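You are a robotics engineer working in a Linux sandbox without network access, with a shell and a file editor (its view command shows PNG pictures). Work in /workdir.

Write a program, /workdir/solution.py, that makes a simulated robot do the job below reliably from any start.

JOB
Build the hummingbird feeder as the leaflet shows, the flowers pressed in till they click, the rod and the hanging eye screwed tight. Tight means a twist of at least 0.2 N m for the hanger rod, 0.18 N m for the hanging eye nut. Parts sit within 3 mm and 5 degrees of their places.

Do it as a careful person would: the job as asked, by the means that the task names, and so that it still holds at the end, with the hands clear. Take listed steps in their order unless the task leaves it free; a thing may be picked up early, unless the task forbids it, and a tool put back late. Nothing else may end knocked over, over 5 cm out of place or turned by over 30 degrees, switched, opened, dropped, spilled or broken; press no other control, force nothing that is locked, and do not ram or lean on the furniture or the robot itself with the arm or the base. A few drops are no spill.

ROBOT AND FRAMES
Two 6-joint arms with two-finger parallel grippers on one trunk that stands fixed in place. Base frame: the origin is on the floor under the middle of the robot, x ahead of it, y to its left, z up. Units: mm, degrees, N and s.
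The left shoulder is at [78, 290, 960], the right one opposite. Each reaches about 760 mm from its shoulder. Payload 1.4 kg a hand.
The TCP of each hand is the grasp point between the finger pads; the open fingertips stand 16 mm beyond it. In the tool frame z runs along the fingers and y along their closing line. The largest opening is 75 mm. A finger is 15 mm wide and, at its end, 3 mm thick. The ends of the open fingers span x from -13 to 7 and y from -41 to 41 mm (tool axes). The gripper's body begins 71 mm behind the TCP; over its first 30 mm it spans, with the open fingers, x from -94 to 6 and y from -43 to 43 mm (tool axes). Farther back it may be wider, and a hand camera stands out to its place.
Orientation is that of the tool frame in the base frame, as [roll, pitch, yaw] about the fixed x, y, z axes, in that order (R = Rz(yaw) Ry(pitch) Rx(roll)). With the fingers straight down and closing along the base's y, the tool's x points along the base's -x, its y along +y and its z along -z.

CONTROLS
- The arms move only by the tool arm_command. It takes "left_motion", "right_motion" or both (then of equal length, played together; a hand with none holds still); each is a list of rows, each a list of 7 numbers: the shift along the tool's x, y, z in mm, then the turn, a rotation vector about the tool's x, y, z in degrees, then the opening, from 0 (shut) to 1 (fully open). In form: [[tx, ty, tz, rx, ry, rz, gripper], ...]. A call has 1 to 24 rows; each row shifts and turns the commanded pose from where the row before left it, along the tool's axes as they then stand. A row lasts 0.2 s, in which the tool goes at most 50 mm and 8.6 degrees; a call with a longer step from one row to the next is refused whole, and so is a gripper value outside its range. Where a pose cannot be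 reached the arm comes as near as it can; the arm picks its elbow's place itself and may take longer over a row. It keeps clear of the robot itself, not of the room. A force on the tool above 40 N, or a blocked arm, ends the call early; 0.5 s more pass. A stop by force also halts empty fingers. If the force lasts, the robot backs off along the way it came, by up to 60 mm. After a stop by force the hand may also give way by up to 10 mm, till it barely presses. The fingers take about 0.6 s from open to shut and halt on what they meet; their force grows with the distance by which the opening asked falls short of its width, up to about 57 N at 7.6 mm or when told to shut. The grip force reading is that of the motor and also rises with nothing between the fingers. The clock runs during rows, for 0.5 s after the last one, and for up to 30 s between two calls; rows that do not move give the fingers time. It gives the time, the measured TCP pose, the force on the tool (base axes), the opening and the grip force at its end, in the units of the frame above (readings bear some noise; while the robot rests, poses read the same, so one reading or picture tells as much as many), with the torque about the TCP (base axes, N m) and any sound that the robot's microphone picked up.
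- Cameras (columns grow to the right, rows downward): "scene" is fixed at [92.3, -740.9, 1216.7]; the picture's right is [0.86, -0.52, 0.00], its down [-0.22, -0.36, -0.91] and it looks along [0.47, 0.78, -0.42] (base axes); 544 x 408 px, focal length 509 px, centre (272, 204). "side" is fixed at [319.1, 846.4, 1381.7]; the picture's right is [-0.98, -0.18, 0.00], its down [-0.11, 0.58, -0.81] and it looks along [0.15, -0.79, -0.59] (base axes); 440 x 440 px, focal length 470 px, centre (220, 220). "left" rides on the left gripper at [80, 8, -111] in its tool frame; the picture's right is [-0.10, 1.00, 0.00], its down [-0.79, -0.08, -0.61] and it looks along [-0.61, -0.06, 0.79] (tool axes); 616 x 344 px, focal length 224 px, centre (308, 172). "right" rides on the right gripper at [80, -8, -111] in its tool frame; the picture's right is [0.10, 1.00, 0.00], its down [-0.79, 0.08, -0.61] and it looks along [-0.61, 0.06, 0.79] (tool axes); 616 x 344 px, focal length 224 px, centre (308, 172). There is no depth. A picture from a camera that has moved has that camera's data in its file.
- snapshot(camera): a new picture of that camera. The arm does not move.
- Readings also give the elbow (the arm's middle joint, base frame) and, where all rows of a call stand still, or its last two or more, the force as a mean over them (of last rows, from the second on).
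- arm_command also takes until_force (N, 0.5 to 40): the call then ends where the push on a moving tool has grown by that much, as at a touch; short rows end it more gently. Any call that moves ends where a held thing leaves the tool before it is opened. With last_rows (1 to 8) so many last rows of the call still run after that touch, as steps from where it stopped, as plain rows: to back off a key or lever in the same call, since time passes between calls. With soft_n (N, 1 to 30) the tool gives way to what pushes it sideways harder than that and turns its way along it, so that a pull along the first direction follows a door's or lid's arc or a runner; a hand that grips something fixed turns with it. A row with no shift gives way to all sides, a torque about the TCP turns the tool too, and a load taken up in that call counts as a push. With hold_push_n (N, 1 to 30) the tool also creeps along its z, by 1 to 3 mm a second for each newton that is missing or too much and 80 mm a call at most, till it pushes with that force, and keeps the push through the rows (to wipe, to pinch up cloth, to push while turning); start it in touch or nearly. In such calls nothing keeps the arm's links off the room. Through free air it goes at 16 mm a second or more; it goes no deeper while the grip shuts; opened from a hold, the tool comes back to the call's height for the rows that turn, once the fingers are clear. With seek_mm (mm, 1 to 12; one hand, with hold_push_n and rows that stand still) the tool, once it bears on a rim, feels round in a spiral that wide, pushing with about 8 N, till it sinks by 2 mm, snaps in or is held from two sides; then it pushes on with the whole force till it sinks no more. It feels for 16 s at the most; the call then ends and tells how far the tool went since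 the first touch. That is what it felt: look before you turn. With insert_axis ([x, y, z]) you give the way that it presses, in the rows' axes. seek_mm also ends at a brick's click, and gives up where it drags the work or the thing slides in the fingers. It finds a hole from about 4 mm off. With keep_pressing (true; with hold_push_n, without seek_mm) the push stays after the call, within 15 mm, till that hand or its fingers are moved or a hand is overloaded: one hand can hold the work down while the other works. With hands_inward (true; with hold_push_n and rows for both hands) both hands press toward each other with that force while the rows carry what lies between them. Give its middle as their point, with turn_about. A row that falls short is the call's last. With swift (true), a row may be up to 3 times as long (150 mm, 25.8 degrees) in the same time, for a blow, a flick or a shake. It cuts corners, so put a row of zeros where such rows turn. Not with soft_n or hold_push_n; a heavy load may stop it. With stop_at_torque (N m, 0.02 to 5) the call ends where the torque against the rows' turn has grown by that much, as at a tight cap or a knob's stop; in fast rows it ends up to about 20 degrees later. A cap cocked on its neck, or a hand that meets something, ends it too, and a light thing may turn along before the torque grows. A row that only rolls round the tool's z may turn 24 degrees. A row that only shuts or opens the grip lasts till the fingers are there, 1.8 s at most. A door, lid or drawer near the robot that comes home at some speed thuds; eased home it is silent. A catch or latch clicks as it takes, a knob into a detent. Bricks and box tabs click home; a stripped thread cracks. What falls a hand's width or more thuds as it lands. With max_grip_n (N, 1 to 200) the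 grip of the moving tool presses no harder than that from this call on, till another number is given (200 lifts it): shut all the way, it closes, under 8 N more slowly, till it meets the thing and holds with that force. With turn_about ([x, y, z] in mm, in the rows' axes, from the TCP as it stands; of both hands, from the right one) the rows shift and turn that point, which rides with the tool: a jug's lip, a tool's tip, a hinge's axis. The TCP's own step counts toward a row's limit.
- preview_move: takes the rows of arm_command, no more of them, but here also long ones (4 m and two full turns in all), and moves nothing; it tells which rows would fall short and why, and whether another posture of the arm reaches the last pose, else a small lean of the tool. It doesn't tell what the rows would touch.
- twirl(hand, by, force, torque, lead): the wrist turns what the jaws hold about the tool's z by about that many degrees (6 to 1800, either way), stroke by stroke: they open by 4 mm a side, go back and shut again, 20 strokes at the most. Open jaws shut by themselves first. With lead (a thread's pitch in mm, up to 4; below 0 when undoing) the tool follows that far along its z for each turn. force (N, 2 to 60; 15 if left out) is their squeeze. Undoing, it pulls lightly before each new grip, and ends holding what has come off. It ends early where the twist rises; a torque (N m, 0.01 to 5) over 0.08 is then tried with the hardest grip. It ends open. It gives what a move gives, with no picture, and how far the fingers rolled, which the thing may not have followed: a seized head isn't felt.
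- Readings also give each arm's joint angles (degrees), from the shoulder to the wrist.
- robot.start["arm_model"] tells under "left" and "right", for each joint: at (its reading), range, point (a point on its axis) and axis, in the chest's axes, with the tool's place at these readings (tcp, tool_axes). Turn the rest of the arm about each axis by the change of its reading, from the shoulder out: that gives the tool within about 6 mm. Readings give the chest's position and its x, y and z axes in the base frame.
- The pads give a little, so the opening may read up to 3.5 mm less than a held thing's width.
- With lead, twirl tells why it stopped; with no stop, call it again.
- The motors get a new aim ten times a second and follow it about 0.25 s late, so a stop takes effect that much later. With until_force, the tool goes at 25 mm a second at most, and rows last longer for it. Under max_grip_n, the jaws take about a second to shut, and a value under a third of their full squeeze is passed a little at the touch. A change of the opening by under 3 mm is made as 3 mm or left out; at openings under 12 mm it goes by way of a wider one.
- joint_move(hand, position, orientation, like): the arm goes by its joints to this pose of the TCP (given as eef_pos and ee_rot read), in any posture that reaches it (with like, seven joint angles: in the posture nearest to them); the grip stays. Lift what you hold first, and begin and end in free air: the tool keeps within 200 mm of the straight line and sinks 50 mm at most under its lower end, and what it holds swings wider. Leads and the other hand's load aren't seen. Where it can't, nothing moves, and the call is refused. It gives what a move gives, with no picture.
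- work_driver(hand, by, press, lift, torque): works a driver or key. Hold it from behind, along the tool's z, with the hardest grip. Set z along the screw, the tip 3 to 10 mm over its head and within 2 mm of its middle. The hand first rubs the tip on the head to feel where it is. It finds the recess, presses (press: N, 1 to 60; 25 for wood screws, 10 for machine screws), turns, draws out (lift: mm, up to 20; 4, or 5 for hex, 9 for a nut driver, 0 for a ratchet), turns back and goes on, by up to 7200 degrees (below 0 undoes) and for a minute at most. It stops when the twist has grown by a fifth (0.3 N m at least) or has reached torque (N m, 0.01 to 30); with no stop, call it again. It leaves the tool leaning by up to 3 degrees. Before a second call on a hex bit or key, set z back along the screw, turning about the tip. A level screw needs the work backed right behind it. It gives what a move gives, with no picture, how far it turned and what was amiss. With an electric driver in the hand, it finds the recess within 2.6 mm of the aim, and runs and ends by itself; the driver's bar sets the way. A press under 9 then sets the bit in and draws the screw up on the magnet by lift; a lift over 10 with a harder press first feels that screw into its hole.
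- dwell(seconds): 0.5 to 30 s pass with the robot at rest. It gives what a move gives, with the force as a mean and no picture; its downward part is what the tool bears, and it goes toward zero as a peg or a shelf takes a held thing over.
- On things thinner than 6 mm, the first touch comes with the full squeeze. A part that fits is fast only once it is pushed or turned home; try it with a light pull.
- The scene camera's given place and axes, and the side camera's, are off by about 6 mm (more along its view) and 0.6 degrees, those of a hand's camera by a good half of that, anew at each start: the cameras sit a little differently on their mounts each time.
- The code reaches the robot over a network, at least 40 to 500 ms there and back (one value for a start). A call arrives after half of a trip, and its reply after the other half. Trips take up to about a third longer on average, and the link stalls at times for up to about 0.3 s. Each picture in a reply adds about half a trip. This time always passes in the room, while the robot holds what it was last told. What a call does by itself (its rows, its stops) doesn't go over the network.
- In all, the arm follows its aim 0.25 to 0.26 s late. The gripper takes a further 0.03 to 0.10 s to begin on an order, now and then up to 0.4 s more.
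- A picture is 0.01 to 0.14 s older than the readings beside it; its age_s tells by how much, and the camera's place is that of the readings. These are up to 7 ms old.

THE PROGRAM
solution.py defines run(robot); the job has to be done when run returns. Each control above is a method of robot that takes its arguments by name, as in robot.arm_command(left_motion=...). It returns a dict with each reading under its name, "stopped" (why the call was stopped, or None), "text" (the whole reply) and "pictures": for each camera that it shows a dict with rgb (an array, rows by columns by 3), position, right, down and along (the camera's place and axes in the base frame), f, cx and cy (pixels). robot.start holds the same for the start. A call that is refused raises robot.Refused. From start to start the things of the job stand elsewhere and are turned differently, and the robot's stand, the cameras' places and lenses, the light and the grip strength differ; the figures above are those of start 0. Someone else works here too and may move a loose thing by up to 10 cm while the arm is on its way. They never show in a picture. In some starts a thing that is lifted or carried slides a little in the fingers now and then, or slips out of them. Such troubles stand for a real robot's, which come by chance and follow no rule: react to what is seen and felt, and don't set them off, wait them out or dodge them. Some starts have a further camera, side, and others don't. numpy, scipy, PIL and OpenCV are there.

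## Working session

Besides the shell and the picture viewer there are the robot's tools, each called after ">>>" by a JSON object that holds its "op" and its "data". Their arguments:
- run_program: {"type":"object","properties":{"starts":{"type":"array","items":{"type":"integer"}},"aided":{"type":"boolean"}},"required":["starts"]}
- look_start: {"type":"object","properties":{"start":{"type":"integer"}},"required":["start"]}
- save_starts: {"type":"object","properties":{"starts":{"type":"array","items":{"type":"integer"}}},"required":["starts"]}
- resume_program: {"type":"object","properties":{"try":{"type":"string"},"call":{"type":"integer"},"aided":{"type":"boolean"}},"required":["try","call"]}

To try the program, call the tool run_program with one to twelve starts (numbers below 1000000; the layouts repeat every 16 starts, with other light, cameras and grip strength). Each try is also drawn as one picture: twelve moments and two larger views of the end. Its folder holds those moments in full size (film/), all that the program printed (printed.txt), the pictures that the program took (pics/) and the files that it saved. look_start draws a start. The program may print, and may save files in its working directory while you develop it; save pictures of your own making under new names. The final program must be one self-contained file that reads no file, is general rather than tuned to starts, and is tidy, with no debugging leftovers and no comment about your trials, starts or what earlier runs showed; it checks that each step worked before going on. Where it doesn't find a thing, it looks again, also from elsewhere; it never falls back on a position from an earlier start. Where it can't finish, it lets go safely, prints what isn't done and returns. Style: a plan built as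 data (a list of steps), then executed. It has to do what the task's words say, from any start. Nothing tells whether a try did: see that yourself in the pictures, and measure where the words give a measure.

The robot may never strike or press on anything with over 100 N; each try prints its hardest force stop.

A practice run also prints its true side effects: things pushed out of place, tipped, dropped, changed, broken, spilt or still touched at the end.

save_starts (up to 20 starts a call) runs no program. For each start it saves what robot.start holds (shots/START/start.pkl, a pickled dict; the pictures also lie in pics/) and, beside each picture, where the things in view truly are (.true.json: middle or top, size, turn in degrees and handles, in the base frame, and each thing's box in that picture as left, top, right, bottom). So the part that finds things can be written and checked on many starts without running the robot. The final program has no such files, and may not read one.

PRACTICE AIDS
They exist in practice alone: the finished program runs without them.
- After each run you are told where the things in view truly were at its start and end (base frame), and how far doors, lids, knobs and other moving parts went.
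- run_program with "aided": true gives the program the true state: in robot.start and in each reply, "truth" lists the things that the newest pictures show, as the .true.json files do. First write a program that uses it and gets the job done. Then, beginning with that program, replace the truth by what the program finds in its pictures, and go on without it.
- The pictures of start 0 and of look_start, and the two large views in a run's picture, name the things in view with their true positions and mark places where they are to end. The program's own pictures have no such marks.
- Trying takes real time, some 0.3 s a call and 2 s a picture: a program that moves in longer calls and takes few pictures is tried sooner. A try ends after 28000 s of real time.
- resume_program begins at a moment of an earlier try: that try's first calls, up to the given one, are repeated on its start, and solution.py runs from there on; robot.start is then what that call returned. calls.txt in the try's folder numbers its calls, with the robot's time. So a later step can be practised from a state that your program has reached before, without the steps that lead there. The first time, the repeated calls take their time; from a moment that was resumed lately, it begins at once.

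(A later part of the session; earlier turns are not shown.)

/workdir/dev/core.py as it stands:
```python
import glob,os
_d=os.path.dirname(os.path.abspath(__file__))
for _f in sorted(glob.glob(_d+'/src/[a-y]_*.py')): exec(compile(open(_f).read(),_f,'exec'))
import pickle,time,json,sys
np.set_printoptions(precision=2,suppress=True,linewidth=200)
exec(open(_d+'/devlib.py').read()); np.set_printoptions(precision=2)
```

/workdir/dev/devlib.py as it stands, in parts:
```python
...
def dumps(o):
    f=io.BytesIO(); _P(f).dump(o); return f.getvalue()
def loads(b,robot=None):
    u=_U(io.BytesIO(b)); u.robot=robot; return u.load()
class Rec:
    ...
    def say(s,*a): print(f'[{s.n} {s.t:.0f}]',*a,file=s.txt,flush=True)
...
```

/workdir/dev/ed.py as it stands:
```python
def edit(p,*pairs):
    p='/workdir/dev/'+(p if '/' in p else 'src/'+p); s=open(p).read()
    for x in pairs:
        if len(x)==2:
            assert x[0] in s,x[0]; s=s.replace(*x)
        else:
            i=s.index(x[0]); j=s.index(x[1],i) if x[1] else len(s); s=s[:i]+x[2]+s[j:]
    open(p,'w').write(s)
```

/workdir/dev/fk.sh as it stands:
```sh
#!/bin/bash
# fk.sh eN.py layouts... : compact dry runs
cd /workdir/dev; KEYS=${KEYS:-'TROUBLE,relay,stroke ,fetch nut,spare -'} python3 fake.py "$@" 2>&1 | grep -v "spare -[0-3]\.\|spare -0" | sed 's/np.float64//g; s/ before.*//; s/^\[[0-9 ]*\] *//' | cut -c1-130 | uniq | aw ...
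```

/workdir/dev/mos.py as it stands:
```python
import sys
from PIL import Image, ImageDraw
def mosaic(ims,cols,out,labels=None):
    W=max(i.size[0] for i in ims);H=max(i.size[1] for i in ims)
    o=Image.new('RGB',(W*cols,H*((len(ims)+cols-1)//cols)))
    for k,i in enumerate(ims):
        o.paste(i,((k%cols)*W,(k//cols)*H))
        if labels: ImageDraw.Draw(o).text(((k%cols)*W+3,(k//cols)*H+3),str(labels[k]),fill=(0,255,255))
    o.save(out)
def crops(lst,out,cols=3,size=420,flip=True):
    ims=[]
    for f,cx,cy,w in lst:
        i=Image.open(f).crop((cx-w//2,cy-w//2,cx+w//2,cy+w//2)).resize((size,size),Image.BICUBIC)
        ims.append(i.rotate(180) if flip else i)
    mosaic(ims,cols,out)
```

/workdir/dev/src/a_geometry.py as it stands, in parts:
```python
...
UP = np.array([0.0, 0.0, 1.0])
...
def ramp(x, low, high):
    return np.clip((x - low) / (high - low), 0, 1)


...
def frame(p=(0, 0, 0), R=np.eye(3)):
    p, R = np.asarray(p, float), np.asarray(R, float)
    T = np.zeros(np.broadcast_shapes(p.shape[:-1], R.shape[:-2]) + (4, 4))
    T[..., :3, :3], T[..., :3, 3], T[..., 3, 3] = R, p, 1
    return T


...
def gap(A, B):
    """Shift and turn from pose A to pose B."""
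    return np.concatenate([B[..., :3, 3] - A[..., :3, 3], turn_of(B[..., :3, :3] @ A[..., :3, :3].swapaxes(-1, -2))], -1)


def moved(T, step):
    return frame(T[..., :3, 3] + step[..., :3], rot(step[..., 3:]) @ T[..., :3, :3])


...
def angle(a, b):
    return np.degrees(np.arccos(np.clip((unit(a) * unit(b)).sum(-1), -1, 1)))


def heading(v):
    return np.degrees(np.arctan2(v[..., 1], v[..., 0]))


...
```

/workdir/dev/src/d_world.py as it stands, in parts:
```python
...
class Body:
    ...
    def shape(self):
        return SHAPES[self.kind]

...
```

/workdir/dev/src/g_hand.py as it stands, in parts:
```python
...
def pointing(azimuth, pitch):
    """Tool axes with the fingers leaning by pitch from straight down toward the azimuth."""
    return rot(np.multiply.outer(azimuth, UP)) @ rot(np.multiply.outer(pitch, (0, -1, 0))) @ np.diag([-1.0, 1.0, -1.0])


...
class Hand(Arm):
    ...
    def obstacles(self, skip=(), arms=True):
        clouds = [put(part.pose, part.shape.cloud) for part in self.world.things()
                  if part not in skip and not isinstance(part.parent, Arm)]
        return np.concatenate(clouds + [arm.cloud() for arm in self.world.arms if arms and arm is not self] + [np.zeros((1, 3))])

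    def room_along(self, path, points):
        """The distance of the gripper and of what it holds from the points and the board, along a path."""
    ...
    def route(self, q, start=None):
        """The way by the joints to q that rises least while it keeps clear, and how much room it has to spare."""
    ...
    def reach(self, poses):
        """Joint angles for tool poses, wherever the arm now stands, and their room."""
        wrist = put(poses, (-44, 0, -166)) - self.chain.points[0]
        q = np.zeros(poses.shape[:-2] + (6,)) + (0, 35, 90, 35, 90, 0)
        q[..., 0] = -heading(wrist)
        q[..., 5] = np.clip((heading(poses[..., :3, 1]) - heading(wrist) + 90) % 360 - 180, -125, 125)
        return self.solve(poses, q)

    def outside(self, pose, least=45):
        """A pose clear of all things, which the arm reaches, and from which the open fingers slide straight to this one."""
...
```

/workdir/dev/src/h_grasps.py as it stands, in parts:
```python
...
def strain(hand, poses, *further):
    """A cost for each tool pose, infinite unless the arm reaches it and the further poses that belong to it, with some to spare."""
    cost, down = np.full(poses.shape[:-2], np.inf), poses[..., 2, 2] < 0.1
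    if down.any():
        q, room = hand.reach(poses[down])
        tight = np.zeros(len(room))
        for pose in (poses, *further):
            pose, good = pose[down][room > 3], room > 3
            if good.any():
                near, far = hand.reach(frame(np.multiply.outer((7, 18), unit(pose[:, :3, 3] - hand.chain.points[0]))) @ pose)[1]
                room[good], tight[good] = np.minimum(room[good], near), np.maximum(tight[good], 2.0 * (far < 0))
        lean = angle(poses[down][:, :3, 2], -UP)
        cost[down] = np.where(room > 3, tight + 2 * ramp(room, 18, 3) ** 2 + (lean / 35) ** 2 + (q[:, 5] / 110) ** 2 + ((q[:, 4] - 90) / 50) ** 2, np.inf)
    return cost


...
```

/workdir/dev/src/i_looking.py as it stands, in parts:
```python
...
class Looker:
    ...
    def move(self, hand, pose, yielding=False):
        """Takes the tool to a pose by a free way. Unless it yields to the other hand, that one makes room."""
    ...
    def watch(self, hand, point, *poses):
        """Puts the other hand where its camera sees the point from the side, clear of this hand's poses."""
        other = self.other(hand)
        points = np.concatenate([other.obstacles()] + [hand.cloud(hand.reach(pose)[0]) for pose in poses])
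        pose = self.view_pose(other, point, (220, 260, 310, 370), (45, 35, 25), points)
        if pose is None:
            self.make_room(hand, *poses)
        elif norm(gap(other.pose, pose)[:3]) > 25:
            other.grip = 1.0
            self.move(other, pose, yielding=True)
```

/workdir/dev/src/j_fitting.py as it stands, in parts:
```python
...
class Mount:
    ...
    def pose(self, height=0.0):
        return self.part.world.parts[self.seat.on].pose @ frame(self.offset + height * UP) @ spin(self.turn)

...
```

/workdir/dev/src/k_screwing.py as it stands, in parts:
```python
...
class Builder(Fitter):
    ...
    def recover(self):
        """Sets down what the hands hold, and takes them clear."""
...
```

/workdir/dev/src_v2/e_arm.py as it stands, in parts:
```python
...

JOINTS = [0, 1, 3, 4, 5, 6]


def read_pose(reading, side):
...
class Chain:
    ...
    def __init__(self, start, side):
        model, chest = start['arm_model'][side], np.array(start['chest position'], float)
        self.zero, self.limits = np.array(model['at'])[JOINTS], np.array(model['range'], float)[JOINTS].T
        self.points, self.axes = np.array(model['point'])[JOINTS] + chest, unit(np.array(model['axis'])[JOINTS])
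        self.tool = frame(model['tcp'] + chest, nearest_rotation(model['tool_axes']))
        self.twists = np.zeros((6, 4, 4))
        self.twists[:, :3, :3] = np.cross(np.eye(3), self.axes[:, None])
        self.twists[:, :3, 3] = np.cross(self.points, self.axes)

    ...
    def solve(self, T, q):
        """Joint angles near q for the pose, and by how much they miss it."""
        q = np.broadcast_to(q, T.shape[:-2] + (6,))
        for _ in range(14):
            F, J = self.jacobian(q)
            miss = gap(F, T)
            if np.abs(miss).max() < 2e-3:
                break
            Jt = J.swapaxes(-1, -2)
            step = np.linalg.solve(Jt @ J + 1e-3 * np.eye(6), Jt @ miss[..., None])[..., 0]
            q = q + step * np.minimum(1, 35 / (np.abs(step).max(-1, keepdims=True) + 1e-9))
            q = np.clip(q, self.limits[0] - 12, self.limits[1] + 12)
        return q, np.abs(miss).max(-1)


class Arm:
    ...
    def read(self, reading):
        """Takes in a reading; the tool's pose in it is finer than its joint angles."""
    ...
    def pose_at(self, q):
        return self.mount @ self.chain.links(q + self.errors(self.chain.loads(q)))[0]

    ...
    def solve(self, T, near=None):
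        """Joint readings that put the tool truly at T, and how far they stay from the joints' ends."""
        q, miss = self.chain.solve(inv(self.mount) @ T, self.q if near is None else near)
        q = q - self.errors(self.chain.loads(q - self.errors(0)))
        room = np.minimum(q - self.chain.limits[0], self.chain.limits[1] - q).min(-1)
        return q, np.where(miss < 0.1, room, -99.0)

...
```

```bash
cd /workdir/dev; cat devlib.py e5.py fake.py dv.py
```

```text
import pickle, time, os
np.set_printoptions(precision=1,suppress=True,linewidth=200)
NAME={'basin':'nectar basin','cover':'feeder cover','ring':'perch ring','roof':'feeder rain roof','cup':'ant moat cup','rod':'hanger rod','nut':'hanging eye nut','flower':'flower port'}
import sys,io
class _P(pickle.Pickler):
    def persistent_id(s,o):
        if isinstance(o,Rec): return 'robot'
        if isinstance(o,type) and o.__name__ in globals() and globals()[o.__name__] is o and o.__module__==Rec.__module__: return o.__name__
class _U(pickle.Unpickler):
    def persistent_load(s,i): return s.robot if i=='robot' else globals()[i]
def dumps(o):
    f=io.BytesIO(); _P(f).dump(o); return f.getvalue()
def loads(b,robot=None):
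    u=_U(io.BytesIO(b)); u.robot=robot; return u.load()
class Rec:
    def __init__(s,robot,n=0): s.robot=robot; s.start=robot.start; s.Refused=robot.Refused; s.n=n; s.b=None; s.t=robot.start.get('time',0); s.truth=None; s.f=open('log.pkl','wb'); s.txt=open('log.txt','w'); s.w(('start',0,None,{k:v for k,v in robot.start.items()},None))
    def w(s,x): pickle.dump(x,s.f); s.f.flush()
    def say(s,*a): print(f'[{s.n} {s.t:.0f}]',*a,file=s.txt,flush=True)
    def __getattr__(s,k):
        def call(**kw):
            pre=dumps(s.b) if k=='snapshot' and s.b and kw['camera']!='scene' else None
            r=getattr(s.robot,k)(**kw); s.n+=1; s.t=r.get('time',s.t); s.truth=r.get('truth',s.truth); s.w((k,s.n,kw,r,pre))
            if r.get('stopped'): s.say('STOPPED',r['stopped'])
            for l in r['text'].split('\n'):
                if 'sound' in l or 'heard' in l: s.say('SOUND',l)
            return r
        return call
    def mark(s,name): open(f'ck_{name}.pkl','wb').write(pickle.dumps((s.n,dumps(s.b)))); s.say('CHECKPOINT',name)
    def true(s,*kinds,fresh=True):
        if fresh: s.snapshot(camera='scene')
        b=[np.array(t['centre']) for t in s.truth if t['name']==NAME['basin']]; o=[]
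        for t in s.truth:
            for k in kinds:
                if t['name']==NAME[k]:
                    d=np.array(t['centre'])-(b[0]*[1,1,0]+[0,0,744] if b and k!='basin' else 0)
                    if k!='flower' or norm(d[:2])<70: o.append(f"{k} {d.astype(int).tolist()} yaw {t['yaw']:.0f} tilt {t['tilt']}")
        return ' | '.join(o)
def resume(robot,path):
    n,b=pickle.load(open(path,'rb')); R=Rec(robot,n); R.b=loads(b,R); return R,R.b
def fresh(robot):
    R=Rec(robot); R.b=Builder(R); return R,R.b
def fmt(x): return np.round(x,1).tolist() if isinstance(x,np.ndarray) else round(float(x),2) if isinstance(x,(float,np.floating)) else x
def _tr(s,*a,quiet=False,true=None):
    R=s.robot
    if true and R.truth: a+=('TRUE',R.true(true,'basin',*(['ring'] if true in THREADED else [])))
    R.say('      .' if quiet else '   ',*map(fmt,a))
Looker.trace=Hand.trace=_tr
def rel(b,p):
    d=inv(b.basin.pose)@p.pose; return np.round(np.r_[d[:3,3],angle(d[:3,2],UP),heading(p.pose[:3,0])],1).tolist()
import traceback
START=int(os.getcwd().split('start')[-1].split('_')[0]) if 'start' in os.getcwd() else 0
def attempt(R,b,name,f,*a,tries=3):
    for k in range(tries):
        try:
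            r=f(*a); R.mark(name); return r
        except Trouble as e:
            R.say('TROUBLE',name,e); b.recover()
    raise Trouble('gave up '+name)
def run(robot):
    R,b=fresh(robot)
    try:
        b.survey(); R.mark('survey')
        attempt(R,b,'cover',b.fit,'cover'); attempt(R,b,'space',b.clear_space); attempt(R,b,'ring',b.fit,'ring')
        for i in range(4): attempt(R,b,f'flower{i}',b.click_in)
        m=attempt(R,b,'rod',b.screw_on,'rod'); attempt(R,b,'roddown',b.run_down,m); b.recover()
        attempt(R,b,'roof',b.fit,'roof'); attempt(R,b,'cup',b.fit,'cup')
        m=attempt(R,b,'nut',b.screw_on,'nut'); attempt(R,b,'nutdown',b.run_down,m); b.recover()
    except Exception: R.say(traceback.format_exc())
from dv import *
import traceback
class Fake:
    Refused=RuntimeError
    def __init__(s,n):
        s.start=pickle.load(open(f'/workdir/shots/{n}/start.pkl','rb')); s.k={h:Chain(s.start,h) for h in ('left','right')}; s.q={h:k.zero.copy() for h,k in s.k.items()}; s.T={h:k.tool for h,k in s.k.items()}; s.c=dict(s.q); s.t=0; s.w={h:75. for h in s.k}; s.b=None
    def reading(s):
        r=dict(time=s.t,stopped=None,text='',truth=[])
        for h,k in s.k.items():
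            T=k.links(s.q[h])[0]; r.update({h+'_eef_pos':T[:3,3],h+'_ee_rot':Rotation.from_matrix(T[:3,:3]).as_euler('xyz',degrees=True),h+'_joint angles':np.insert(s.q[h],2,0),h+'_grip_width':s.w[h],h+'_contact_force':[0,0,0],h+'_ft_torque':[0,0,0],h+'_finger_force':0})
        return r
    def arm_command(s,**kw):
        for h,k in s.k.items():
            for row in kw.get(h+'_motion',[]):
                assert norm(np.array(row[:3]))<(150 if kw.get('swift') else 50) and norm(np.array(row[3:6]))<(25.8 if kw.get('swift') else 8.6),row
                s.T[h]=s.T[h]@frame(row[:3],rot(row[3:6])); s.c[h]=k.solve(s.T[h],s.c[h])[0]; L=k.loads(s.q[h]); f=FRICTION[0]+FRICTION[1]*abs(L)
                s.q[h]=np.clip(s.q[h],s.c[h]-SAG*L-f,s.c[h]-SAG*L+f); s.t+=.2; s.w[h]=row[6]*75
        s.t+=.7; return s.reading()
    def snapshot(s,camera): s.t+=.3; return dict(text='',pictures={camera:s.start['pictures'][camera]})
def placed(n):
    F=Fake(n); b=Builder(F); th=truth(n); fl=[t for t in th if t['name']==NAME['flower']]
    for name,p in b.parts.items():
        ts=fl[int(name[-1])-1:][:1] if p.kind=='flower' else [t for t in th if t['name']==NAME[p.kind]]
        if not ts: continue
        t=ts[0]; R=rot(t['yaw']*UP)@rot((t['tilt'],0,0))
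        for k,P in pickle.load(open('/workdir/dev/layouts.pkl','rb'))[n].items():
            if k.split()[0]==p.kind!='nut' and norm(put(P,p.shape.middle)-t['centre'])<12 and abs(angle(P[:3,2],UP)-t['tilt'])<10: R=P[:3,:3]
        p.put_at(frame(t['centre']-R@p.shape.middle,R),[1]*6); p.known=True
    return F,b
def dry(n,path,show=False):
    """runs an experiment on the kinematic fake, without pictures"""
    import core,os
    F,b=placed(n); os.makedirs(f'/tmp/fake/start{n}',exist_ok=True); os.chdir(f'/tmp/fake/start{n}'); g=vars(core); exec(open('/workdir/dev/'+path).read(),g)
    R=Rec(F); R.b=b; b.robot=R; t0=time.process_time()
    for h in b.hands: h.robot=R
    for p in b.parts.values(): p.sure=True
    K=type(b); K.study=lambda s,pic,parts:[p for p in parts if p.known]
    def ov(s,h,wanted=None):
        h.picture()
        for p in s.world.things(): p.sure=True
    K.overview=ov; World.track=lambda *a,**k:.8; World.turn_to_fit=lambda *a:0.; Rec.mark=lambda s,name:s.say('CHECKPOINT',name)
    sf=Hand.set_fingers
    def set_fingers(s,w,force=None):
        if w==0:
            d,w=min([(norm(put(p.pose,H[p.kind].height*UP)-s.pose[:3,3]),H[p.kind].width-1) for p in b.world.things() for H in (HOLDS,KNOBS) if p.kind in H])
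        return sf(s,w,force)
    Hand.set_fingers=set_fingers; Hand.lead_for=lambda s,q,f,point=None:np.zeros(6)
    pr=Hand.press
    def press(s,*a): r=pr(s,*a); return True
    Hand.press=press
    st=K.start_thread
    def start_thread(s,h,m):
        pose=h.pose; st(s,h,m); h.line(raised(h.pose,pose[2,3]-h.pose[2,3])); return True
    K.start_thread=start_thread
    ta=K.turned_along
    K.turned_along=lambda s,h,p:ta(s,h,p)+30*(Mount(p).height<.6)
    g['fresh']=lambda robot:(R,b); g['resume']=lambda robot,path:(R,b); g['run'](F)
    t=open('log.txt').read(); L=t.split('\n')
    return '\n'.join(l for l in L if show and '      .' not in l or any(k in l for k in KEYS))+('\n'+t[-500:] if 'Traceback' in t and 'gave up' not in t else '')+f'\n== {n} {F.t:.0f}s cpu {time.process_time()-t0:.0f}'
KEYS=os.environ.get('KEYS','TROUBLE,relay,stroke ').split(',')
def _d(n): return dry(int(n),sys.argv[1],n.startswith('0') and len(n)>1)
if __name__=='__main__':
    from multiprocessing import Pool
    with Pool(2,maxtasksperchild=1) as P:
        for o in P.imap(_d,sys.argv[2:]): print(o)
from core import *
from mos import *
NAME={'basin':'nectar basin','cover':'feeder cover','ring':'perch ring','roof':'feeder rain roof','cup':'ant moat cup','rod':'hanger rod','nut':'hanging eye nut','flower':'flower port'}
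def truth(s):
    th={}
    for f in glob.glob(f'/workdir/shots/{s%16}/pics/*.true.json'):
        for t in json.load(open(f))['things']: th[(t['name'],tuple(t['centre']))]=t
    return list(th.values())
def errors(w,th):
    G=np.eye(4)
    for it in range(3):
        o={}; X=[]
        for n,p in w.parts.items():
            if not p.known: o[n]=None; continue
            c0=put(p.pose,p.shape.middle); c=put(G,c0); ts=[t for t in th if t['name']==NAME[p.kind]]
            if not ts: continue
            t=min(ts,key=lambda t:norm(c-t['centre'])); o[n]=np.r_[c-t['centre'],angle(p.pose[:3,2],UP)-t['tilt']]
            if p.kind in('basin','ring','cover','rod','roof') and norm(o[n][:2])<50: X.append((c0,t['centre']))
        if len(X)<2: break
        a,b=np.array(X).transpose(1,0,2); u,v=a-a.mean(0),b-b.mean(0); y=np.degrees(np.arctan2(np.cross(u,v)[:,2].sum(),(u*v)[:,:2].sum()))
        G=frame(b.mean(0))@spin(y)@frame(-a.mean(0))
    w.G=G
    return o
def draw(w,pic,bodies=None,k=2,box=None):
    im=cv2.resize((255*(pic.rgb/255)**.75).astype(np.uint8),None,fx=k,fy=k,interpolation=cv2.INTER_CUBIC)
    for b in bodies or w.things():
        o,_=w.outline(pic,b,3)
        for p in pic.pixel(put(inv(pic.camera.pose)@b.pose,o.points)): cv2.circle(im,tuple(((p+.5)*k).astype(int).tolist()),1 if k>2 else 0,(0,255,255),-1)
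    im=Image.fromarray(im)
    return im.crop([int(v*k) for v in box]) if box is not None else im
def world_for(st):
    w=World(); A={h:Arm(w,st,h) for h in ('left','right')}
    for n in PARTS: w.parts[n]=Body(w,None,np.eye(4),[0]*6,n.split()[0])
    return w,A
def entries(run):
    f=open(f'/workdir/runs/{run}/log.pkl','rb')
    while True:
        try: yield pickle.load(f)
        except EOFError: return
class Replay:
    Refused=RuntimeError
    def __init__(s,run): s.it=entries(run); s.start=next(s.it)[3]
    def __getattr__(s,k):
        def call(**kw):
            e=next(s.it); assert e[0]==k,(e[0],k); return e[3]
        return call
def snaps(run):
    for e in entries(run):
        if e[0]=='snapshot' and e[4] is not None:
            b=loads(e[4]); h=getattr(b,e[2]['camera']); yield e[1],b,h,Picture(h.camera,e[3]['pictures'][h.side])
def snap(run,n):
    for e in entries(run):
        if e[0]=='snapshot' and e[4] is not None and e[1]>=n:
            b=loads(e[4]); h=getattr(b,e[2]['camera']); return b,h,Picture(h.camera,e[3]['pictures'][h.side])
def crop(w,pic,point,r,k,bodies=None):
    u=pic.pixel(put(inv(pic.camera.pose),point)); return draw(w,pic,bodies,k=k,box=(*(u-r),*(u+r)))
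```

```bash
cd /workdir/dev; cat src/c_pictures.py src/f_finding.py
```

```text
# ---------------------------------------------------------------- pictures

def colour_match(colour, rgb):
    """How much each pixel looks like the named colour, from 0 to 1."""
    r, g, b = rgb[..., 0], rgb[..., 1], rgb[..., 2]
    total, hue = r + g + b + 30, (g - b) / (np.maximum(r - b, 0) + 6)
    if colour == 'red':
        return ramp(hue, 0.36, 0.2) * ramp(r - g, 18, 36)
    if colour == 'green':
        return ramp((g - r) / total, 0, 0.06)
    if colour == 'yellow':
        return ramp((g - b) / (r + 10), 0.42, 0.55) * ramp(hue, 0.62, 0.74) * ramp((g - r) / total, 0.05, 0.02)
    return ramp(b / (np.maximum(r, g) + 5), 0.62, 0.76) * ramp(total, 150, 260)


def brassy(rgb, ground):
    """Brass has the hue of wood, but less blue than whatever lies around it."""
    r, g, b = rgb[..., 0], rgb[..., 1], rgb[..., 2]
    hue, bluer = (g - b) / (np.maximum(r - b, 0) + 6), (ground[..., 2] + 5) / (ground[..., 0] + 15) - (b + 5) / (r + 15)
    return ramp(bluer, 0.04, 0.16) * ramp(hue, 0.2, 0.33) * ramp(r - g, -8, 4)


def yellower(rgb, ground):
    """In shadow a flower turns brown, but it stays yellower than the wood around it."""
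    def tint(colour):
        return (colour[..., 1] - colour[..., 2]) / (colour[..., 0] + 20)
    return ramp(tint(rgb) - tint(ground), 0.1, 0.22) * ramp(tint(rgb), 0.36, 0.46) * ramp(rgb[..., 0] - rgb[..., 1], -12, 0)


def leaning(colour, rgb):
    """How far each pixel leans to the named colour, whatever the light; a step of 1 is a clear one."""
    r, g, b = rgb[..., 0], rgb[..., 1], rgb[..., 2]
    total = r + g + b + 20
    if colour == 'red':
        return (r - 2 * g + b) / total / 0.25
    if colour == 'green':
        return (g - r) / total / 0.1
    if colour == 'yellow':
        return (np.minimum(r, g) - b) / total / 0.08
    return (b - r) / total / 0.12


LEAST_LEANING = {'red': 0.4, 'green': -1.0, 'yellow': 1.2, 'white': -1.8}


def edge_match(look, inside, outside):
    """How much the colours on the two sides look like such an edge, from 0 to 1."""
    if look in ('dark', 'lit'):
        brighter = np.log((outside.sum(-1) + 40) / (inside.sum(-1) + 40))
        return ramp(brighter, 0.1, 0.6) if look == 'dark' else ramp(-brighter, 0.03, 0.25)
    contrast = ramp(norm(inside - outside) / np.sqrt(np.minimum(inside.sum(-1) + outside.sum(-1) + 60, 500) / 500), 8, 45)
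    if look == 'any':
        return 0.7 * contrast
    if look == 'brass':
        return contrast * (0.35 + 0.65 * brassy(inside, outside)) * (1 - 0.8 * brassy(outside, inside))
    lean = leaning(look, inside)
    step = np.maximum(ramp(lean - leaning(look, outside), 0.25, 1), 0.35 * contrast * ramp(lean - leaning(look, outside), -0.4, 0))
    return np.maximum(colour_match(look, inside) - colour_match(look, outside), step * ramp(lean - LEAST_LEANING[look], 0, 0.6))


Outline = namedtuple('Outline', 'points tangents outward looks')


def whole_outline(contours, eye, spacing):
    """Points on the contours as the eye sees them, spacing (radians) apart."""
    found = [(*contour(eye, spacing * norm(eye)), look) for look, contour in contours]
    return Outline(*(np.concatenate([piece[i] for piece in found]) for i in range(3)),
                   np.concatenate([np.full(len(piece[0]), piece[3]) for piece in found]))


class Picture:
    """One picture of a hand's camera. Points are given in the camera's axes."""

    def __init__(self, camera, data):
        self.camera, self.rgb, self.f = camera, data['rgb'].astype(np.float32), data['f']
        self.centre, self.size = np.array([data['cx'], data['cy']]) - 0.5, np.array(self.rgb.shape[1::-1])

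    @cached_property
    def smooth(self):
        return cv2.GaussianBlur(self.rgb, (0, 0), 0.7)

    @cached_property
    def ground(self):
        return cv2.medianBlur(self.smooth.astype(np.uint8), 61).astype(np.float32)

    def pixel(self, points):
        return self.centre + self.f * points[..., :2] / np.maximum(points[..., 2:], 1)

    def ray(self, pixel):
        return unit(np.append((pixel - self.centre) / self.f, 1))

    def within(self, points, border=4):
        pixel = self.pixel(points)
        return (points[..., 2] > 20) & ((pixel > border) & (pixel < self.size - 1 - border)).all(-1)

    def sample(self, pixel, exact=False):
        image, how = (self.rgb, cv2.INTER_CUBIC) if exact else (self.smooth, cv2.INTER_LINEAR)
        return np.maximum(cv2.remap(image, pixel.astype(np.float32), None, how, borderMode=cv2.BORDER_REPLICATE), 0)

    def normals(self, C, outline):
        points = put(C, outline.points)
        pixel = self.pixel(points)
        along, out = (self.pixel(points + 0.1 * way @ C[:3, :3].T) - pixel for way in (outline.tangents, outline.outward))
        normal = unit(along[:, ::-1] * (-1, 1))
        return points, pixel, normal * np.sign((out * normal).sum(1))[:, None]

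    def scores(self, C, outline, shifts, spread):
        """How well the outline, at pose C and moved by each of the shifts, lies on edges."""
        points, _, normal = self.normals(C, outline)
        points = points + shifts[:, None]
        pixel, seen = self.pixel(points), self.within(points)
        inside, outside = self.sample(pixel - spread * normal), self.sample(pixel + spread * normal)
        total = sum((edge_match(look, inside[:, k], outside[:, k]) * seen[:, k]).sum(1)
                    for look in set(outline.looks) for k in [outline.looks == look])
        return total / np.maximum(seen.sum(1), 0.6 * len(normal))

    def edges(self, pixel, normal, looks, reach):
        """Along each normal, the offset of the best edge within reach (pixels) and how good it is."""
        offsets = np.arange(-reach - 2, reach + 2.1, 0.5)
        strip, beside = pixel[:, None] + offsets[:, None] * normal[:, None], 0.7 * normal[:, None, ::-1] * (-1, 1)
        rgb = (self.sample(strip + beside, True) + self.sample(strip - beside, True)) / 2
        slope = norm(rgb[:, 2:] - rgb[:, :-2])
        before, at, after = slope[:, 2:-4], slope[:, 3:-3], slope[:, 4:-2]
        match = np.zeros(at.shape)
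        for look in set(looks):
            k = looks == look
            match[k] = edge_match(look, rgb[k, 1:-7], rgb[k, 7:-1])
        match *= (at >= before) & (at > after)
        best = np.arange(len(at)), (match * at / (at + 20) * np.exp(-0.5 * (offsets[4:-4] / reach) ** 2)).argmax(1)
        a, b, c = before[best], at[best], after[best]
        return offsets[4:-4][best[1]] + np.clip(0.25 * (a - c) / np.minimum(a - 2 * b + c, -1e-6), -0.5, 0.5), match[best]

    def blobs(self, colour):
        """Middle pixel and area of each patch of a colour, the largest first."""
        if colour == 'brass':
            match = brassy(self.smooth, self.ground) * ramp(norm(self.smooth - self.ground), 25, 45) * (self.ground[..., 0] > 50)
        else:
            match = colour_match(colour, self.smooth)
        on_wood = self.ground[..., 0] > 1.3 * self.ground[..., 2] + 15
        if colour == 'yellow':
            match = np.maximum(match, yellower(self.smooth, self.ground) * on_wood)
        if colour == 'green':
            match = np.maximum(match, ramp(leaning(colour, self.smooth), -0.3, 0.5) * ramp(self.smooth[..., 1] - self.smooth[..., 2], 1, 6) * on_wood)
        mask = cv2.morphologyEx((match > 0.5).astype(np.uint8), cv2.MORPH_CLOSE, np.ones((3, 3)))
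        _, _, stats, middles = cv2.connectedComponentsWithStats(mask)
        return [(middles[i], stats[i, 4]) for i in np.argsort(-stats[:, 4]) if i and stats[i, 4] > 12]

    def detail(self, pixel, radius):
        """How much the brightness changes around a pixel in the direction in which it changes least."""
        patch = cv2.getRectSubPix(self.smooth.sum(-1), (2 * int(radius) + 3,) * 2, tuple(pixel))
        slopes = np.reshape(np.gradient(np.log(patch + 40)), (2, -1))
        return np.sqrt(np.linalg.eigvalsh(slopes @ slopes.T / slopes.shape[1])[0]) * np.sqrt(radius / 8)


# ---------------------------------------------------------------- finding the parts

FLOWERS = ['flower 1', 'flower 2', 'flower 3', 'flower 4']
PARTS = ['basin', 'ring', 'cover', 'roof', 'cup', *FLOWERS, 'rod', 'nut']
TABLE = np.array([(230, -620), (790, 760)])

Stance = namedtuple('Stance', 'tilt lift give seen')
STANCES = {'basin': [Stance(0, 0, 3, 34)], 'ring': [Stance(0, 0, 4, 8)], 'cover': [Stance(0, 0, 4, 14)],
           'roof': [Stance(0, 0, 4, 21)], 'cup': [Stance(0, 0, 10, 14)], 'flower': [Stance(0, 0, 3, 21), Stance(61, 3, 5, 21)],
           'rod': [Stance(0, 0, 2, 30), Stance(0, 0, 2, 8)], 'nut': [Stance(90, 12, 10, 10)]}
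PATCH = {'basin': (2500, 22000, 650), 'ring': (900, 6000, 650), 'cover': (3500, 22000, 650), 'roof': (3500, 26000, 650),
         'cup': (600, 4500, 560), 'flower': (250, 1500, 520), 'rod': (350, 3000, 560), 'nut': (100, 1200, 520)}


def height_rows(world, part):
    rows = part.jacobian()[2:3].copy()
    rows[0, world.table] -= 1
    return rows


def settle(world, part):
    """Uses that a loose part stands level on the board or on the table, once the pictures leave no doubt."""
    if part.level or part.parent:
        return
    pose, J = part.pose, part.jacobian()
    stance = min(STANCES[part.kind], key=lambda stance: abs(stance.tilt - angle(pose[:3, 2], UP)))
    if stance.tilt == 0:
        rows, misses = J[3:5] / 0.15, np.degrees(np.cross(pose[:3, 2], UP))[:2] / 0.15
        if world.surprise(rows, misses) > 12:
            return
        world.learn(rows, misses)
    rows = height_rows(world, part)
    above, doubt = part.place[2] - stance.lift - world.board, np.sqrt(rows @ world.spread @ rows.T).item()
    for level in (0, -BOARD):
        if abs(above - level) < 2.5 * doubt + 0.7 and (doubt < 1.6 or level == 0 and part.shape.radius > 50):
            give = 0.25 if stance.tilt == 0 else 1.0
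            world.learn(rows / give, np.array([level - above]) / give)
            part.level = True
            return


def patch_point(world, picture, pixel, height):
    eye = picture.camera.pose
    ray = eye[:3, :3] @ picture.ray(pixel)
    return eye[:3, 3] + ray * (world.board + height - eye[2, 3]) / min(ray[2], -1e-3)


def resting_pose(world, picture, pixel, stance, turn):
    R = rot(turn * UP) @ rot((stance.tilt, 0, 0))
    return frame(patch_point(world, picture, pixel, stance.lift + R[2, 2] * stance.seen) - R[:, 2] * stance.seen, R)


def try_stance(world, picture, part, pixel, stance, turn):
    """Fits the part to a patch, supposing that it rests in that stance. Returns how well that went."""
    turning = 12 if stance.tilt else 4 if part.shape.symmetry else 0
    part.put_at(resting_pose(world, picture, pixel, stance, turn), [40, 40, 40, stance.give, stance.give, turning])
    world.learn(height_rows(world, part) / 4, np.array([-0.5]))
    start, near = world.state.copy(), np.zeros(len(world.state))
    near[part.at[:2]] = (0.25 * part.shape.size + 1) ** 2
    world.search(picture, part, np.diag(near))
    if part.shape.radius > 50:
        start = world.state.copy()
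        world.refine(picture, part, start, world.spread, (9, 9, 5))
    if part.shape.symmetry and not stance.tilt:
        part.base = part.base @ spin(world.turn_to_fit(picture, part))
    fit = world.refine(picture, part, start, world.spread, (4, 4, 2, 2))
    if fit is None or world.outline(picture, part, 8)[1] < 0.45:
        return 0.0
    world.state = start
    doubt = 0.012 * world.surprise(fit.rows, fit.misses) + 0.12 * ramp(norm(part.place - picture.camera.place), 200, 400) * (stance.tilt > 0)
    world.learn(fit.rows, fit.misses)
    return fit.quality - doubt


def likely_turns(world, picture, part, pixel, stance):
    """The two most likely headings of a part that lies on its side."""
    turns, scores = np.arange(0, 360, 15.0), []
    shifts = np.stack(np.meshgrid(*[np.arange(-9, 9.1, 1.5)] * 2, 0), -1).reshape(-1, 3) @ picture.camera.pose[:3, :3]
    for turn in turns:
        C = inv(picture.camera.pose) @ resting_pose(world, picture, pixel, stance, turn)
        scores.append(picture.scores(C, whole_outline(part.shape.contours, inv(C)[:3, 3], 3 / picture.f), shifts, 1.3).max())
    first = np.argmax(scores)
    return turns[first], turns[np.argmax(np.where(np.abs((turns - turns[first] + 180) % 360 - 180) > 40, scores, 0))]


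def stances(world, picture, part, pixel):
    """A trial for each way in which the part may rest at that pixel."""
    for stance in STANCES[part.kind]:
        for turn in likely_turns(world, picture, part, pixel, stance) if stance.tilt else (0,):
            yield partial(try_stance, world, picture, part, pixel, stance, turn)


def explained(world, picture, pixel, colour):
    """Whether a patch belongs to a part that is already accounted for."""
    eye = picture.camera.pose
    ray = eye[:3, :3] @ picture.ray(pixel)
    for part in world.things():
        alike = colour in (part.shape.colour, 'brass') and (part.kind, colour) != ('ring', 'brass')
        if part.sure and alike or (part.kind, colour) == ('rod', 'yellow'):
            if norm(np.cross(put(part.pose, part.shape.cloud) - eye[:3, 3], ray)).min() < 7 or (
                    part.kind == 'ring' and norm(np.cross(part.place - eye[:3, 3], ray)) < 30):
                return True
    return False


def patches(world, picture, part):
    """The patches in the picture whose colour, size and place suit the part."""
    low, high, farthest = PATCH[part.kind]
    for pixel, area in picture.blobs(part.shape.colour):
        point = patch_point(world, picture, pixel, 15)
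        distance = norm(point - picture.camera.place)
        area = area * (distance / picture.f) ** 2 * picture.ray(pixel)[2] ** 3
        if (not low < area < high or distance > farthest or (point[:2] < TABLE[0]).any() or (point[:2] > TABLE[1]).any()
                or explained(world, picture, pixel, part.shape.colour)):
            continue
        if part.kind != 'nut' or (picture.detail(pixel, 14 * picture.f / distance) > 0.05
                                  and world.in_sight(picture.camera.place, point + 12 * around([0, 120, 240]), part).all()):
            yield pixel, point


def find(world, picture):
    """Looks all over the picture for the loose parts whose place is not sure. Poor fits are kept as leads."""
    def missing(kind):
        return [part for part in world.parts.values() if part.kind == kind and not part.sure and part.parent is None]

    for kinds in (['basin'], ['ring'], ['cover', 'roof'], ['cup'], ['rod'], ['flower'], ['nut']):
        options = []
        for part in [part for kind in kinds for part in missing(kind)[:1]]:
            before = part.base, world.state, world.spread
            for pixel, point in patches(world, picture, part):
                score = world.best_of(part, stances(world, picture, part, pixel), 0, 0.78)
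                part.base, world.state, world.spread = before
                options.append((score - (0.001 * norm((point - part.place)[:2]) if part.known else 0), part.kind, pixel, point))
        for score, kind, pixel, point in sorted(options, key=lambda option: -option[0]):
            if missing(kind) and not explained(world, picture, pixel, SHAPES[kind].colour):
                part = min(missing(kind), key=lambda part: norm(part.place - point) if part.known else 60)
                if score > 0.6 and world.best_of(part, stances(world, picture, part, pixel), 0.5, 0.78):
                    part.known, part.sure, part.level = True, True, False
                    settle(world, part)
                else:
                    world.leads.append((score, kind, point))
```

```bash
cd /workdir/dev; KEYS='TROUBLE,relay,spare -' ./fk.sh e5.py 0 4; tail -25 /tmp/fake/start0/log.txt | cut -c1-170; grep -n -B12 -m1 TROUBLE /tmp/fake/start4/log.txt | cut -c1-170
```

```text
TROUBLE rod the right arm does not reach; back (most recent call last):;   File "<string>", line 16, in run;   File "<string>", line 8, in attempt;   File "/workdir/dev/src/k_screwing.py", line 149, in recover;     hand.withdraw();     ~~~~~~~~~~~~~^^;   File "/workdir/dev/src/g_hand.py", line 222, in withdraw;     self.line(self.outside(self.pose));     ~~~~~~~~~^^^^^^^^^^^^^^^^^^^^^^^^^;   File "/workdir/dev/src/g_hand.py", line 119, in line;     raise Trouble('the %s arm does not reach' % self.side); core.Trouble: the right arm does not reach; ; == 0 278s cpu 37; 
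move right [356.4, 31.0, 1101.9] 45.0 spare -28.25; TROUBLE nutdown there is no free way for the right arm; move right [356.4, 31.0, 1101.9] 45.0 spare -28.25; TROUBLE nutdown there is no free way for the right arm; move right [356.4, 31.0, 1101.9] 45.0 spare -28.25; TROUBLE nutdown there is no free way for the right arm; == 4 589s cpu 96; 
  File "/workdir/dev/src/j_fitting.py", line 173, in let_go
    hand.withdraw()
    ~~~~~~~~~~~~~^^
  File "/workdir/dev/src/g_hand.py", line 222, in withdraw
    self.line(self.outside(self.pose))
    ~~~~~~~~~^^^^^^^^^^^^^^^^^^^^^^^^^
  File "/workdir/dev/src/g_hand.py", line 119, in line
    raise Trouble('the %s arm does not reach' % self.side)
core.Trouble: the right arm does not reach

During handling of the above exception, another exception occurred:

Traceback (most recent call last):
  File "<string>", line 16, in run
  File "<string>", line 8, in attempt
  File "/workdir/dev/src/k_screwing.py", line 149, in recover
    hand.withdraw()
    ~~~~~~~~~~~~~^^
  File "/workdir/dev/src/g_hand.py", line 222, in withdraw
    self.line(self.outside(self.pose))
    ~~~~~~~~~^^^^^^^^^^^^^^^^^^^^^^^^^
  File "/workdir/dev/src/g_hand.py", line 119, in line
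    raise Trouble('the %s arm does not reach' % self.side)
core.Trouble: the right arm does not reach

179-[363 545]     fetch nut [522.4, -284.1, 747.0] ('right', np.float64(11.2), 88)
180-[363 545]       . move right [528.7, -277.5, 805.6] 2.5 spare 6.13
181-[371 556]     took nut 25.0 [-0.0, -0.0, 0.0, -0.0, -0.0, -0.0]
182-[371 556]       . move left [410.3, 254.0, 1095.2] 35.0 spare 10.36
183-[372 559]       . move right [471.5, 162.9, 964.3] 87.76 spare 2.0
184-[378 566]     aim 5.68 [-0.2, 0.1, 0.0] tilt 0.06 rirocorobarirocorobanunu
185-[381 568]     dipped -5.57 aside 0.32 tilt 1.03
186-[388 576]     pull 60.0 before 4.84 after 16.71 rose 11.87 False
187-[393 582]     released 0.8 8.2 0.0 0.0 True
188-[393 582] CHECKPOINT nut
189-[393 582]     stroke left 15.0 60.0 -97.5
190-[393 582]     move right [356.4, 31.0, 1101.9] 45.0 spare -28.25
191:[393 582] TROUBLE nutdown there is no free way for the right arm
```

```bash
cd /workdir/dev; python3 - <<'E'
from ed import edit
edit('./e5.py',("R.say('TROUBLE',name,e); b.recover()","R.say('TROUBLE',name,e); os.path.exists('trouble.pkl') or open('trouble.pkl','wb').write(dumps(b)); b.recover()"))
E
rm -f /tmp/fake/*/trouble.pkl; KEYS='TROUBLE' ./fk.sh e5.py 0 4 >/dev/null; cat > /tmp/a.py <<'E'
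from dv import *
b=loads(open('/tmp/fake/start0/trouble.pkl','rb').read()); h=b.right
print(h.q,h.chain.limits,h.pose[:3,3],angle(h.pose[:3,2],-UP))
o=h.outside(h.pose); print(gap(h.pose,o)); print(h.solve(moved(h.pose,np.linspace(0,1,9)[:,None]*gap(h.pose,o))))
print(h.reach(moved(h.pose,np.linspace(0,1,9)[:,None]*gap(h.pose,o))))
b=loads(open('/tmp/fake/start4/trouble.pkl','rb').read()); h=b.right
print(h.q,h.pose[:3,3],angle(h.pose[:3,2],-UP),b.left.pose[:3,3],b.basin.place)
q=h.reach(frame((356.4,31,1101.9),pointing(heading(b.basin.place-h.chain.points[0]),45)))[0]; print(q)
s,p=h.route(q); print(s); print(h.room_along(p,h.obstacles())); print(h.room_along(p,h.obstacles(arms=False))); print(h.pose_at(p)[:,:3,3])
E
python3 - < /tmp/a.py; grep -B8 -m1 TROUBLE /tmp/fake/start0/log.txt
```

```text
[ 39.21  74.42   0.78  67.13 120.78  37.82] [[-148.  -88.    2.  -88.    2. -118.]
 [ 173.  118.  175.   88.  178.  118.]] [569.65  37.48 944.38] 46.61600610120266
[-32.57   2.99  30.91   0.     0.    -0.  ]
(array([[ 39.21,  74.42,   0.79,  67.13, 120.78,  37.82],
       [ 39.52,  74.86,  -1.19,  68.82, 120.96,  38.11],
       [ 39.83,  75.13,  -2.83,  70.34, 121.15,  38.39],
       [ 40.14,  75.29,  -4.24,  71.74, 121.33,  38.69],
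       [ 40.45,  75.36,  -5.46,  73.06, 121.52,  38.98],
       [ 40.77,  75.35,  -6.53,  74.29, 121.71,  39.28],
       [ 41.09,  75.27,  -7.47,  75.47, 121.9 ,  39.59],
       [ 41.42,  75.14,  -8.29,  76.59, 122.09,  39.9 ],
       [ 41.75,  74.96,  -9.02,  77.67, 122.29,  40.21]]), array([ -1.21,  -3.19,  -4.83,  -6.24,  -7.46,  -8.53,  -9.47, -10.29, -11.02]))
(array([[ 39.21,  61.87,  26.46,  54.  , 120.78,  37.82],
       [ 39.52,  60.38,  28.43,  53.66, 120.96,  38.11],
       [ 39.83,  59.05,  30.08,  53.5 , 121.15,  38.39],
       [ 40.14,  57.83,  31.49,  53.46, 121.33,  38.69],
       [ 40.45,  56.7 ,  32.71,  53.52, 121.52,  38.98],
       [ 40.77,  55.65,  33.78,  53.67, 121.71,  39.28],
       [ 41.09,  54.66,  34.72,  53.88, 121.9 ,  39.59],
       [ 41.42,  53.72,  35.55,  54.16, 122.09,  39.9 ],
       [ 41.75,  52.83,  36.27,  54.49, 122.29,  40.21]]), array([24.46, 26.43, 28.08, 29.49, 30.71, 31.78, 32.72, 33.55, 33.51]))
[ 67.61  54.13  67.62 -18.2  166.79  13.95] [429.08 177.39 963.1 ] 86.74323231921983 [ 410.32  254.33 1095.34] [478.18 170.07 744.25]
[48.12 10.23 73.97 50.   89.86 -0.1 ]
-29.14562438566334
[14.31  4.06 -0.52 -5.4  -5.33 -5.52 -3.11  2.65  0.99  2.69  5.36  5.35  6.72 11.87  5.77  9.33 15.33 20.47 29.16 37.59 47.24 61.24 71.21 80.   80.  ]
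[27.15 24.59 24.02 26.06 24.1  22.1  21.36 23.51 27.25 30.07 31.91 35.59 43.39 52.86 63.46 75.07 80.   80.   80.   80.   80.   80.   80.   80.   80.  ]
[[ 429.08  177.39  963.1 ]
 [ 434.57  176.44  971.61]
 [ 439.41  174.95  979.75]
 [ 443.58  172.93  987.52]
 [ 447.06  170.39  994.93]
 [ 449.83  167.31 1002.01]
 [ 451.86  163.72 1008.77]
 [ 453.15  159.62 1015.23]
 [ 453.68  155.03 1021.41]
 [ 453.44  149.95 1027.34]
 [ 452.42  144.4  1033.03]
 [ 450.6   138.41 1038.51]
 [ 447.99  131.99 1043.8 ]
 [ 444.59  125.17 1048.94]
 [ 440.38  117.96 1053.94]
 [ 435.38  110.4  1058.83]
 [ 429.59  102.5  1063.63]
 [ 423.02   94.31 1068.38]
 [ 415.68   85.84 1073.09]
 [ 407.58   77.12 1077.79]
 [ 398.74   68.2  1082.5 ]
 [ 389.18   59.09 1087.25]
 [ 378.91   49.83 1092.05]
 [ 367.97   40.45 1096.92]
 [ 356.38   30.98 1101.88]]
[182 242]     fetch rod [523.0, -319.0, 743.9] ('right', np.float64(4.1), 45)
[182 242]       . move right [486.6, -318.8, 884.2] 45.02 spare 9.08
[190 252]     took rod 4.6 [-0.1, 0.1, 0.1, -0.2, -0.0, -0.1]
[190 252]       . move left [250.0, 420.0, 990.0] 0.0 spare 0.66
[191 256]       . move right [566.9, 34.0, 935.9] 45.09 spare 2.0
[197 262]     aim 5.52 [0.1, 0.1, -0.0] tilt 0.05 ricobaricobaroro
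[200 265]     dipped -5.46 aside 1.52 tilt 1.05
[207 273]     pull 67.5 before 5.33 after 16.96 rose 11.63 False
[209 276] TROUBLE rod the right arm does not reach
```

```bash
cd /workdir/dev; python3 - <<'E'
from ed import edit
edit('e_arm.py',("JOINTS = [0, 1, 3, 4, 5, 6]\n","JOINTS = [0, 1, 3, 4, 5, 6]\nLEAST_BEND = 28.5\n"),
("        self.points, self.axes = np.array(model['point'])","        self.limits[0, 2] = LEAST_BEND\n        self.points, self.axes = np.array(model['point'])"),
("        q = np.broadcast_to(q, T.shape[:-2] + (6,))\n","        q = np.broadcast_to(np.maximum(q, self.limits[0] - 12), T.shape[:-2] + (6,))\n"))
edit('h_grasps.py',("        tight = np.zeros(len(room))\n","        lean = angle(poses[down][:, :3, 2], -UP)\n","""        for pose in further:
            good = room > 3
            if good.any():
                room[good] = np.minimum(room[good], hand.reach(pose[down][good])[1])
"""),
("tight + 2 * ramp(room, 18, 3) ** 2","3.5 * ramp(room, 18, 3) ** 2"),(", with some to spare.",".") )
edit('i_looking.py',("            self.move(other, pose, yielding=True)","            self.move(other, pose)"))
E
cat ed.py; sed -n 38,55p src/h_grasps.py
```

```text
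def edit(p,*pairs):
    p='/workdir/dev/'+(p if '/' in p else 'src/'+p); s=open(p).read()
    for x in pairs:
        if len(x)==2:
            assert x[0] in s,x[0]; s=s.replace(*x)
        else:
            i=s.index(x[0]); j=s.index(x[1],i) if x[1] else len(s); s=s[:i]+x[2]+s[j:]
    open(p,'w').write(s)
    if down.any():
        q, room = hand.reach(poses[down])
        for pose in further:
            good = room > 3
            if good.any():
                room[good] = np.minimum(room[good], hand.reach(pose[down][good])[1])
        lean = angle(poses[down][:, :3, 2], -UP)
        cost[down] = np.where(room > 3, 3.5 * ramp(room, 18, 3) ** 2 + (lean / 35) ** 2 + (q[:, 5] / 110) ** 2 + ((q[:, 4] - 90) / 50) ** 2, np.inf)
    return cost


def placing_strain(hand, goal, tools):
    poses = goal.pose @ tools
    return strain(hand, poses, raised(poses, goal.rise), *([goal.pose @ spin(-goal.twist) @ tools] if goal.twist else []))


def crowding(hand, pose, points, width, floor, own=()):
    """A cost for how near the gripper comes to things, at the pose and on its way there."""
```

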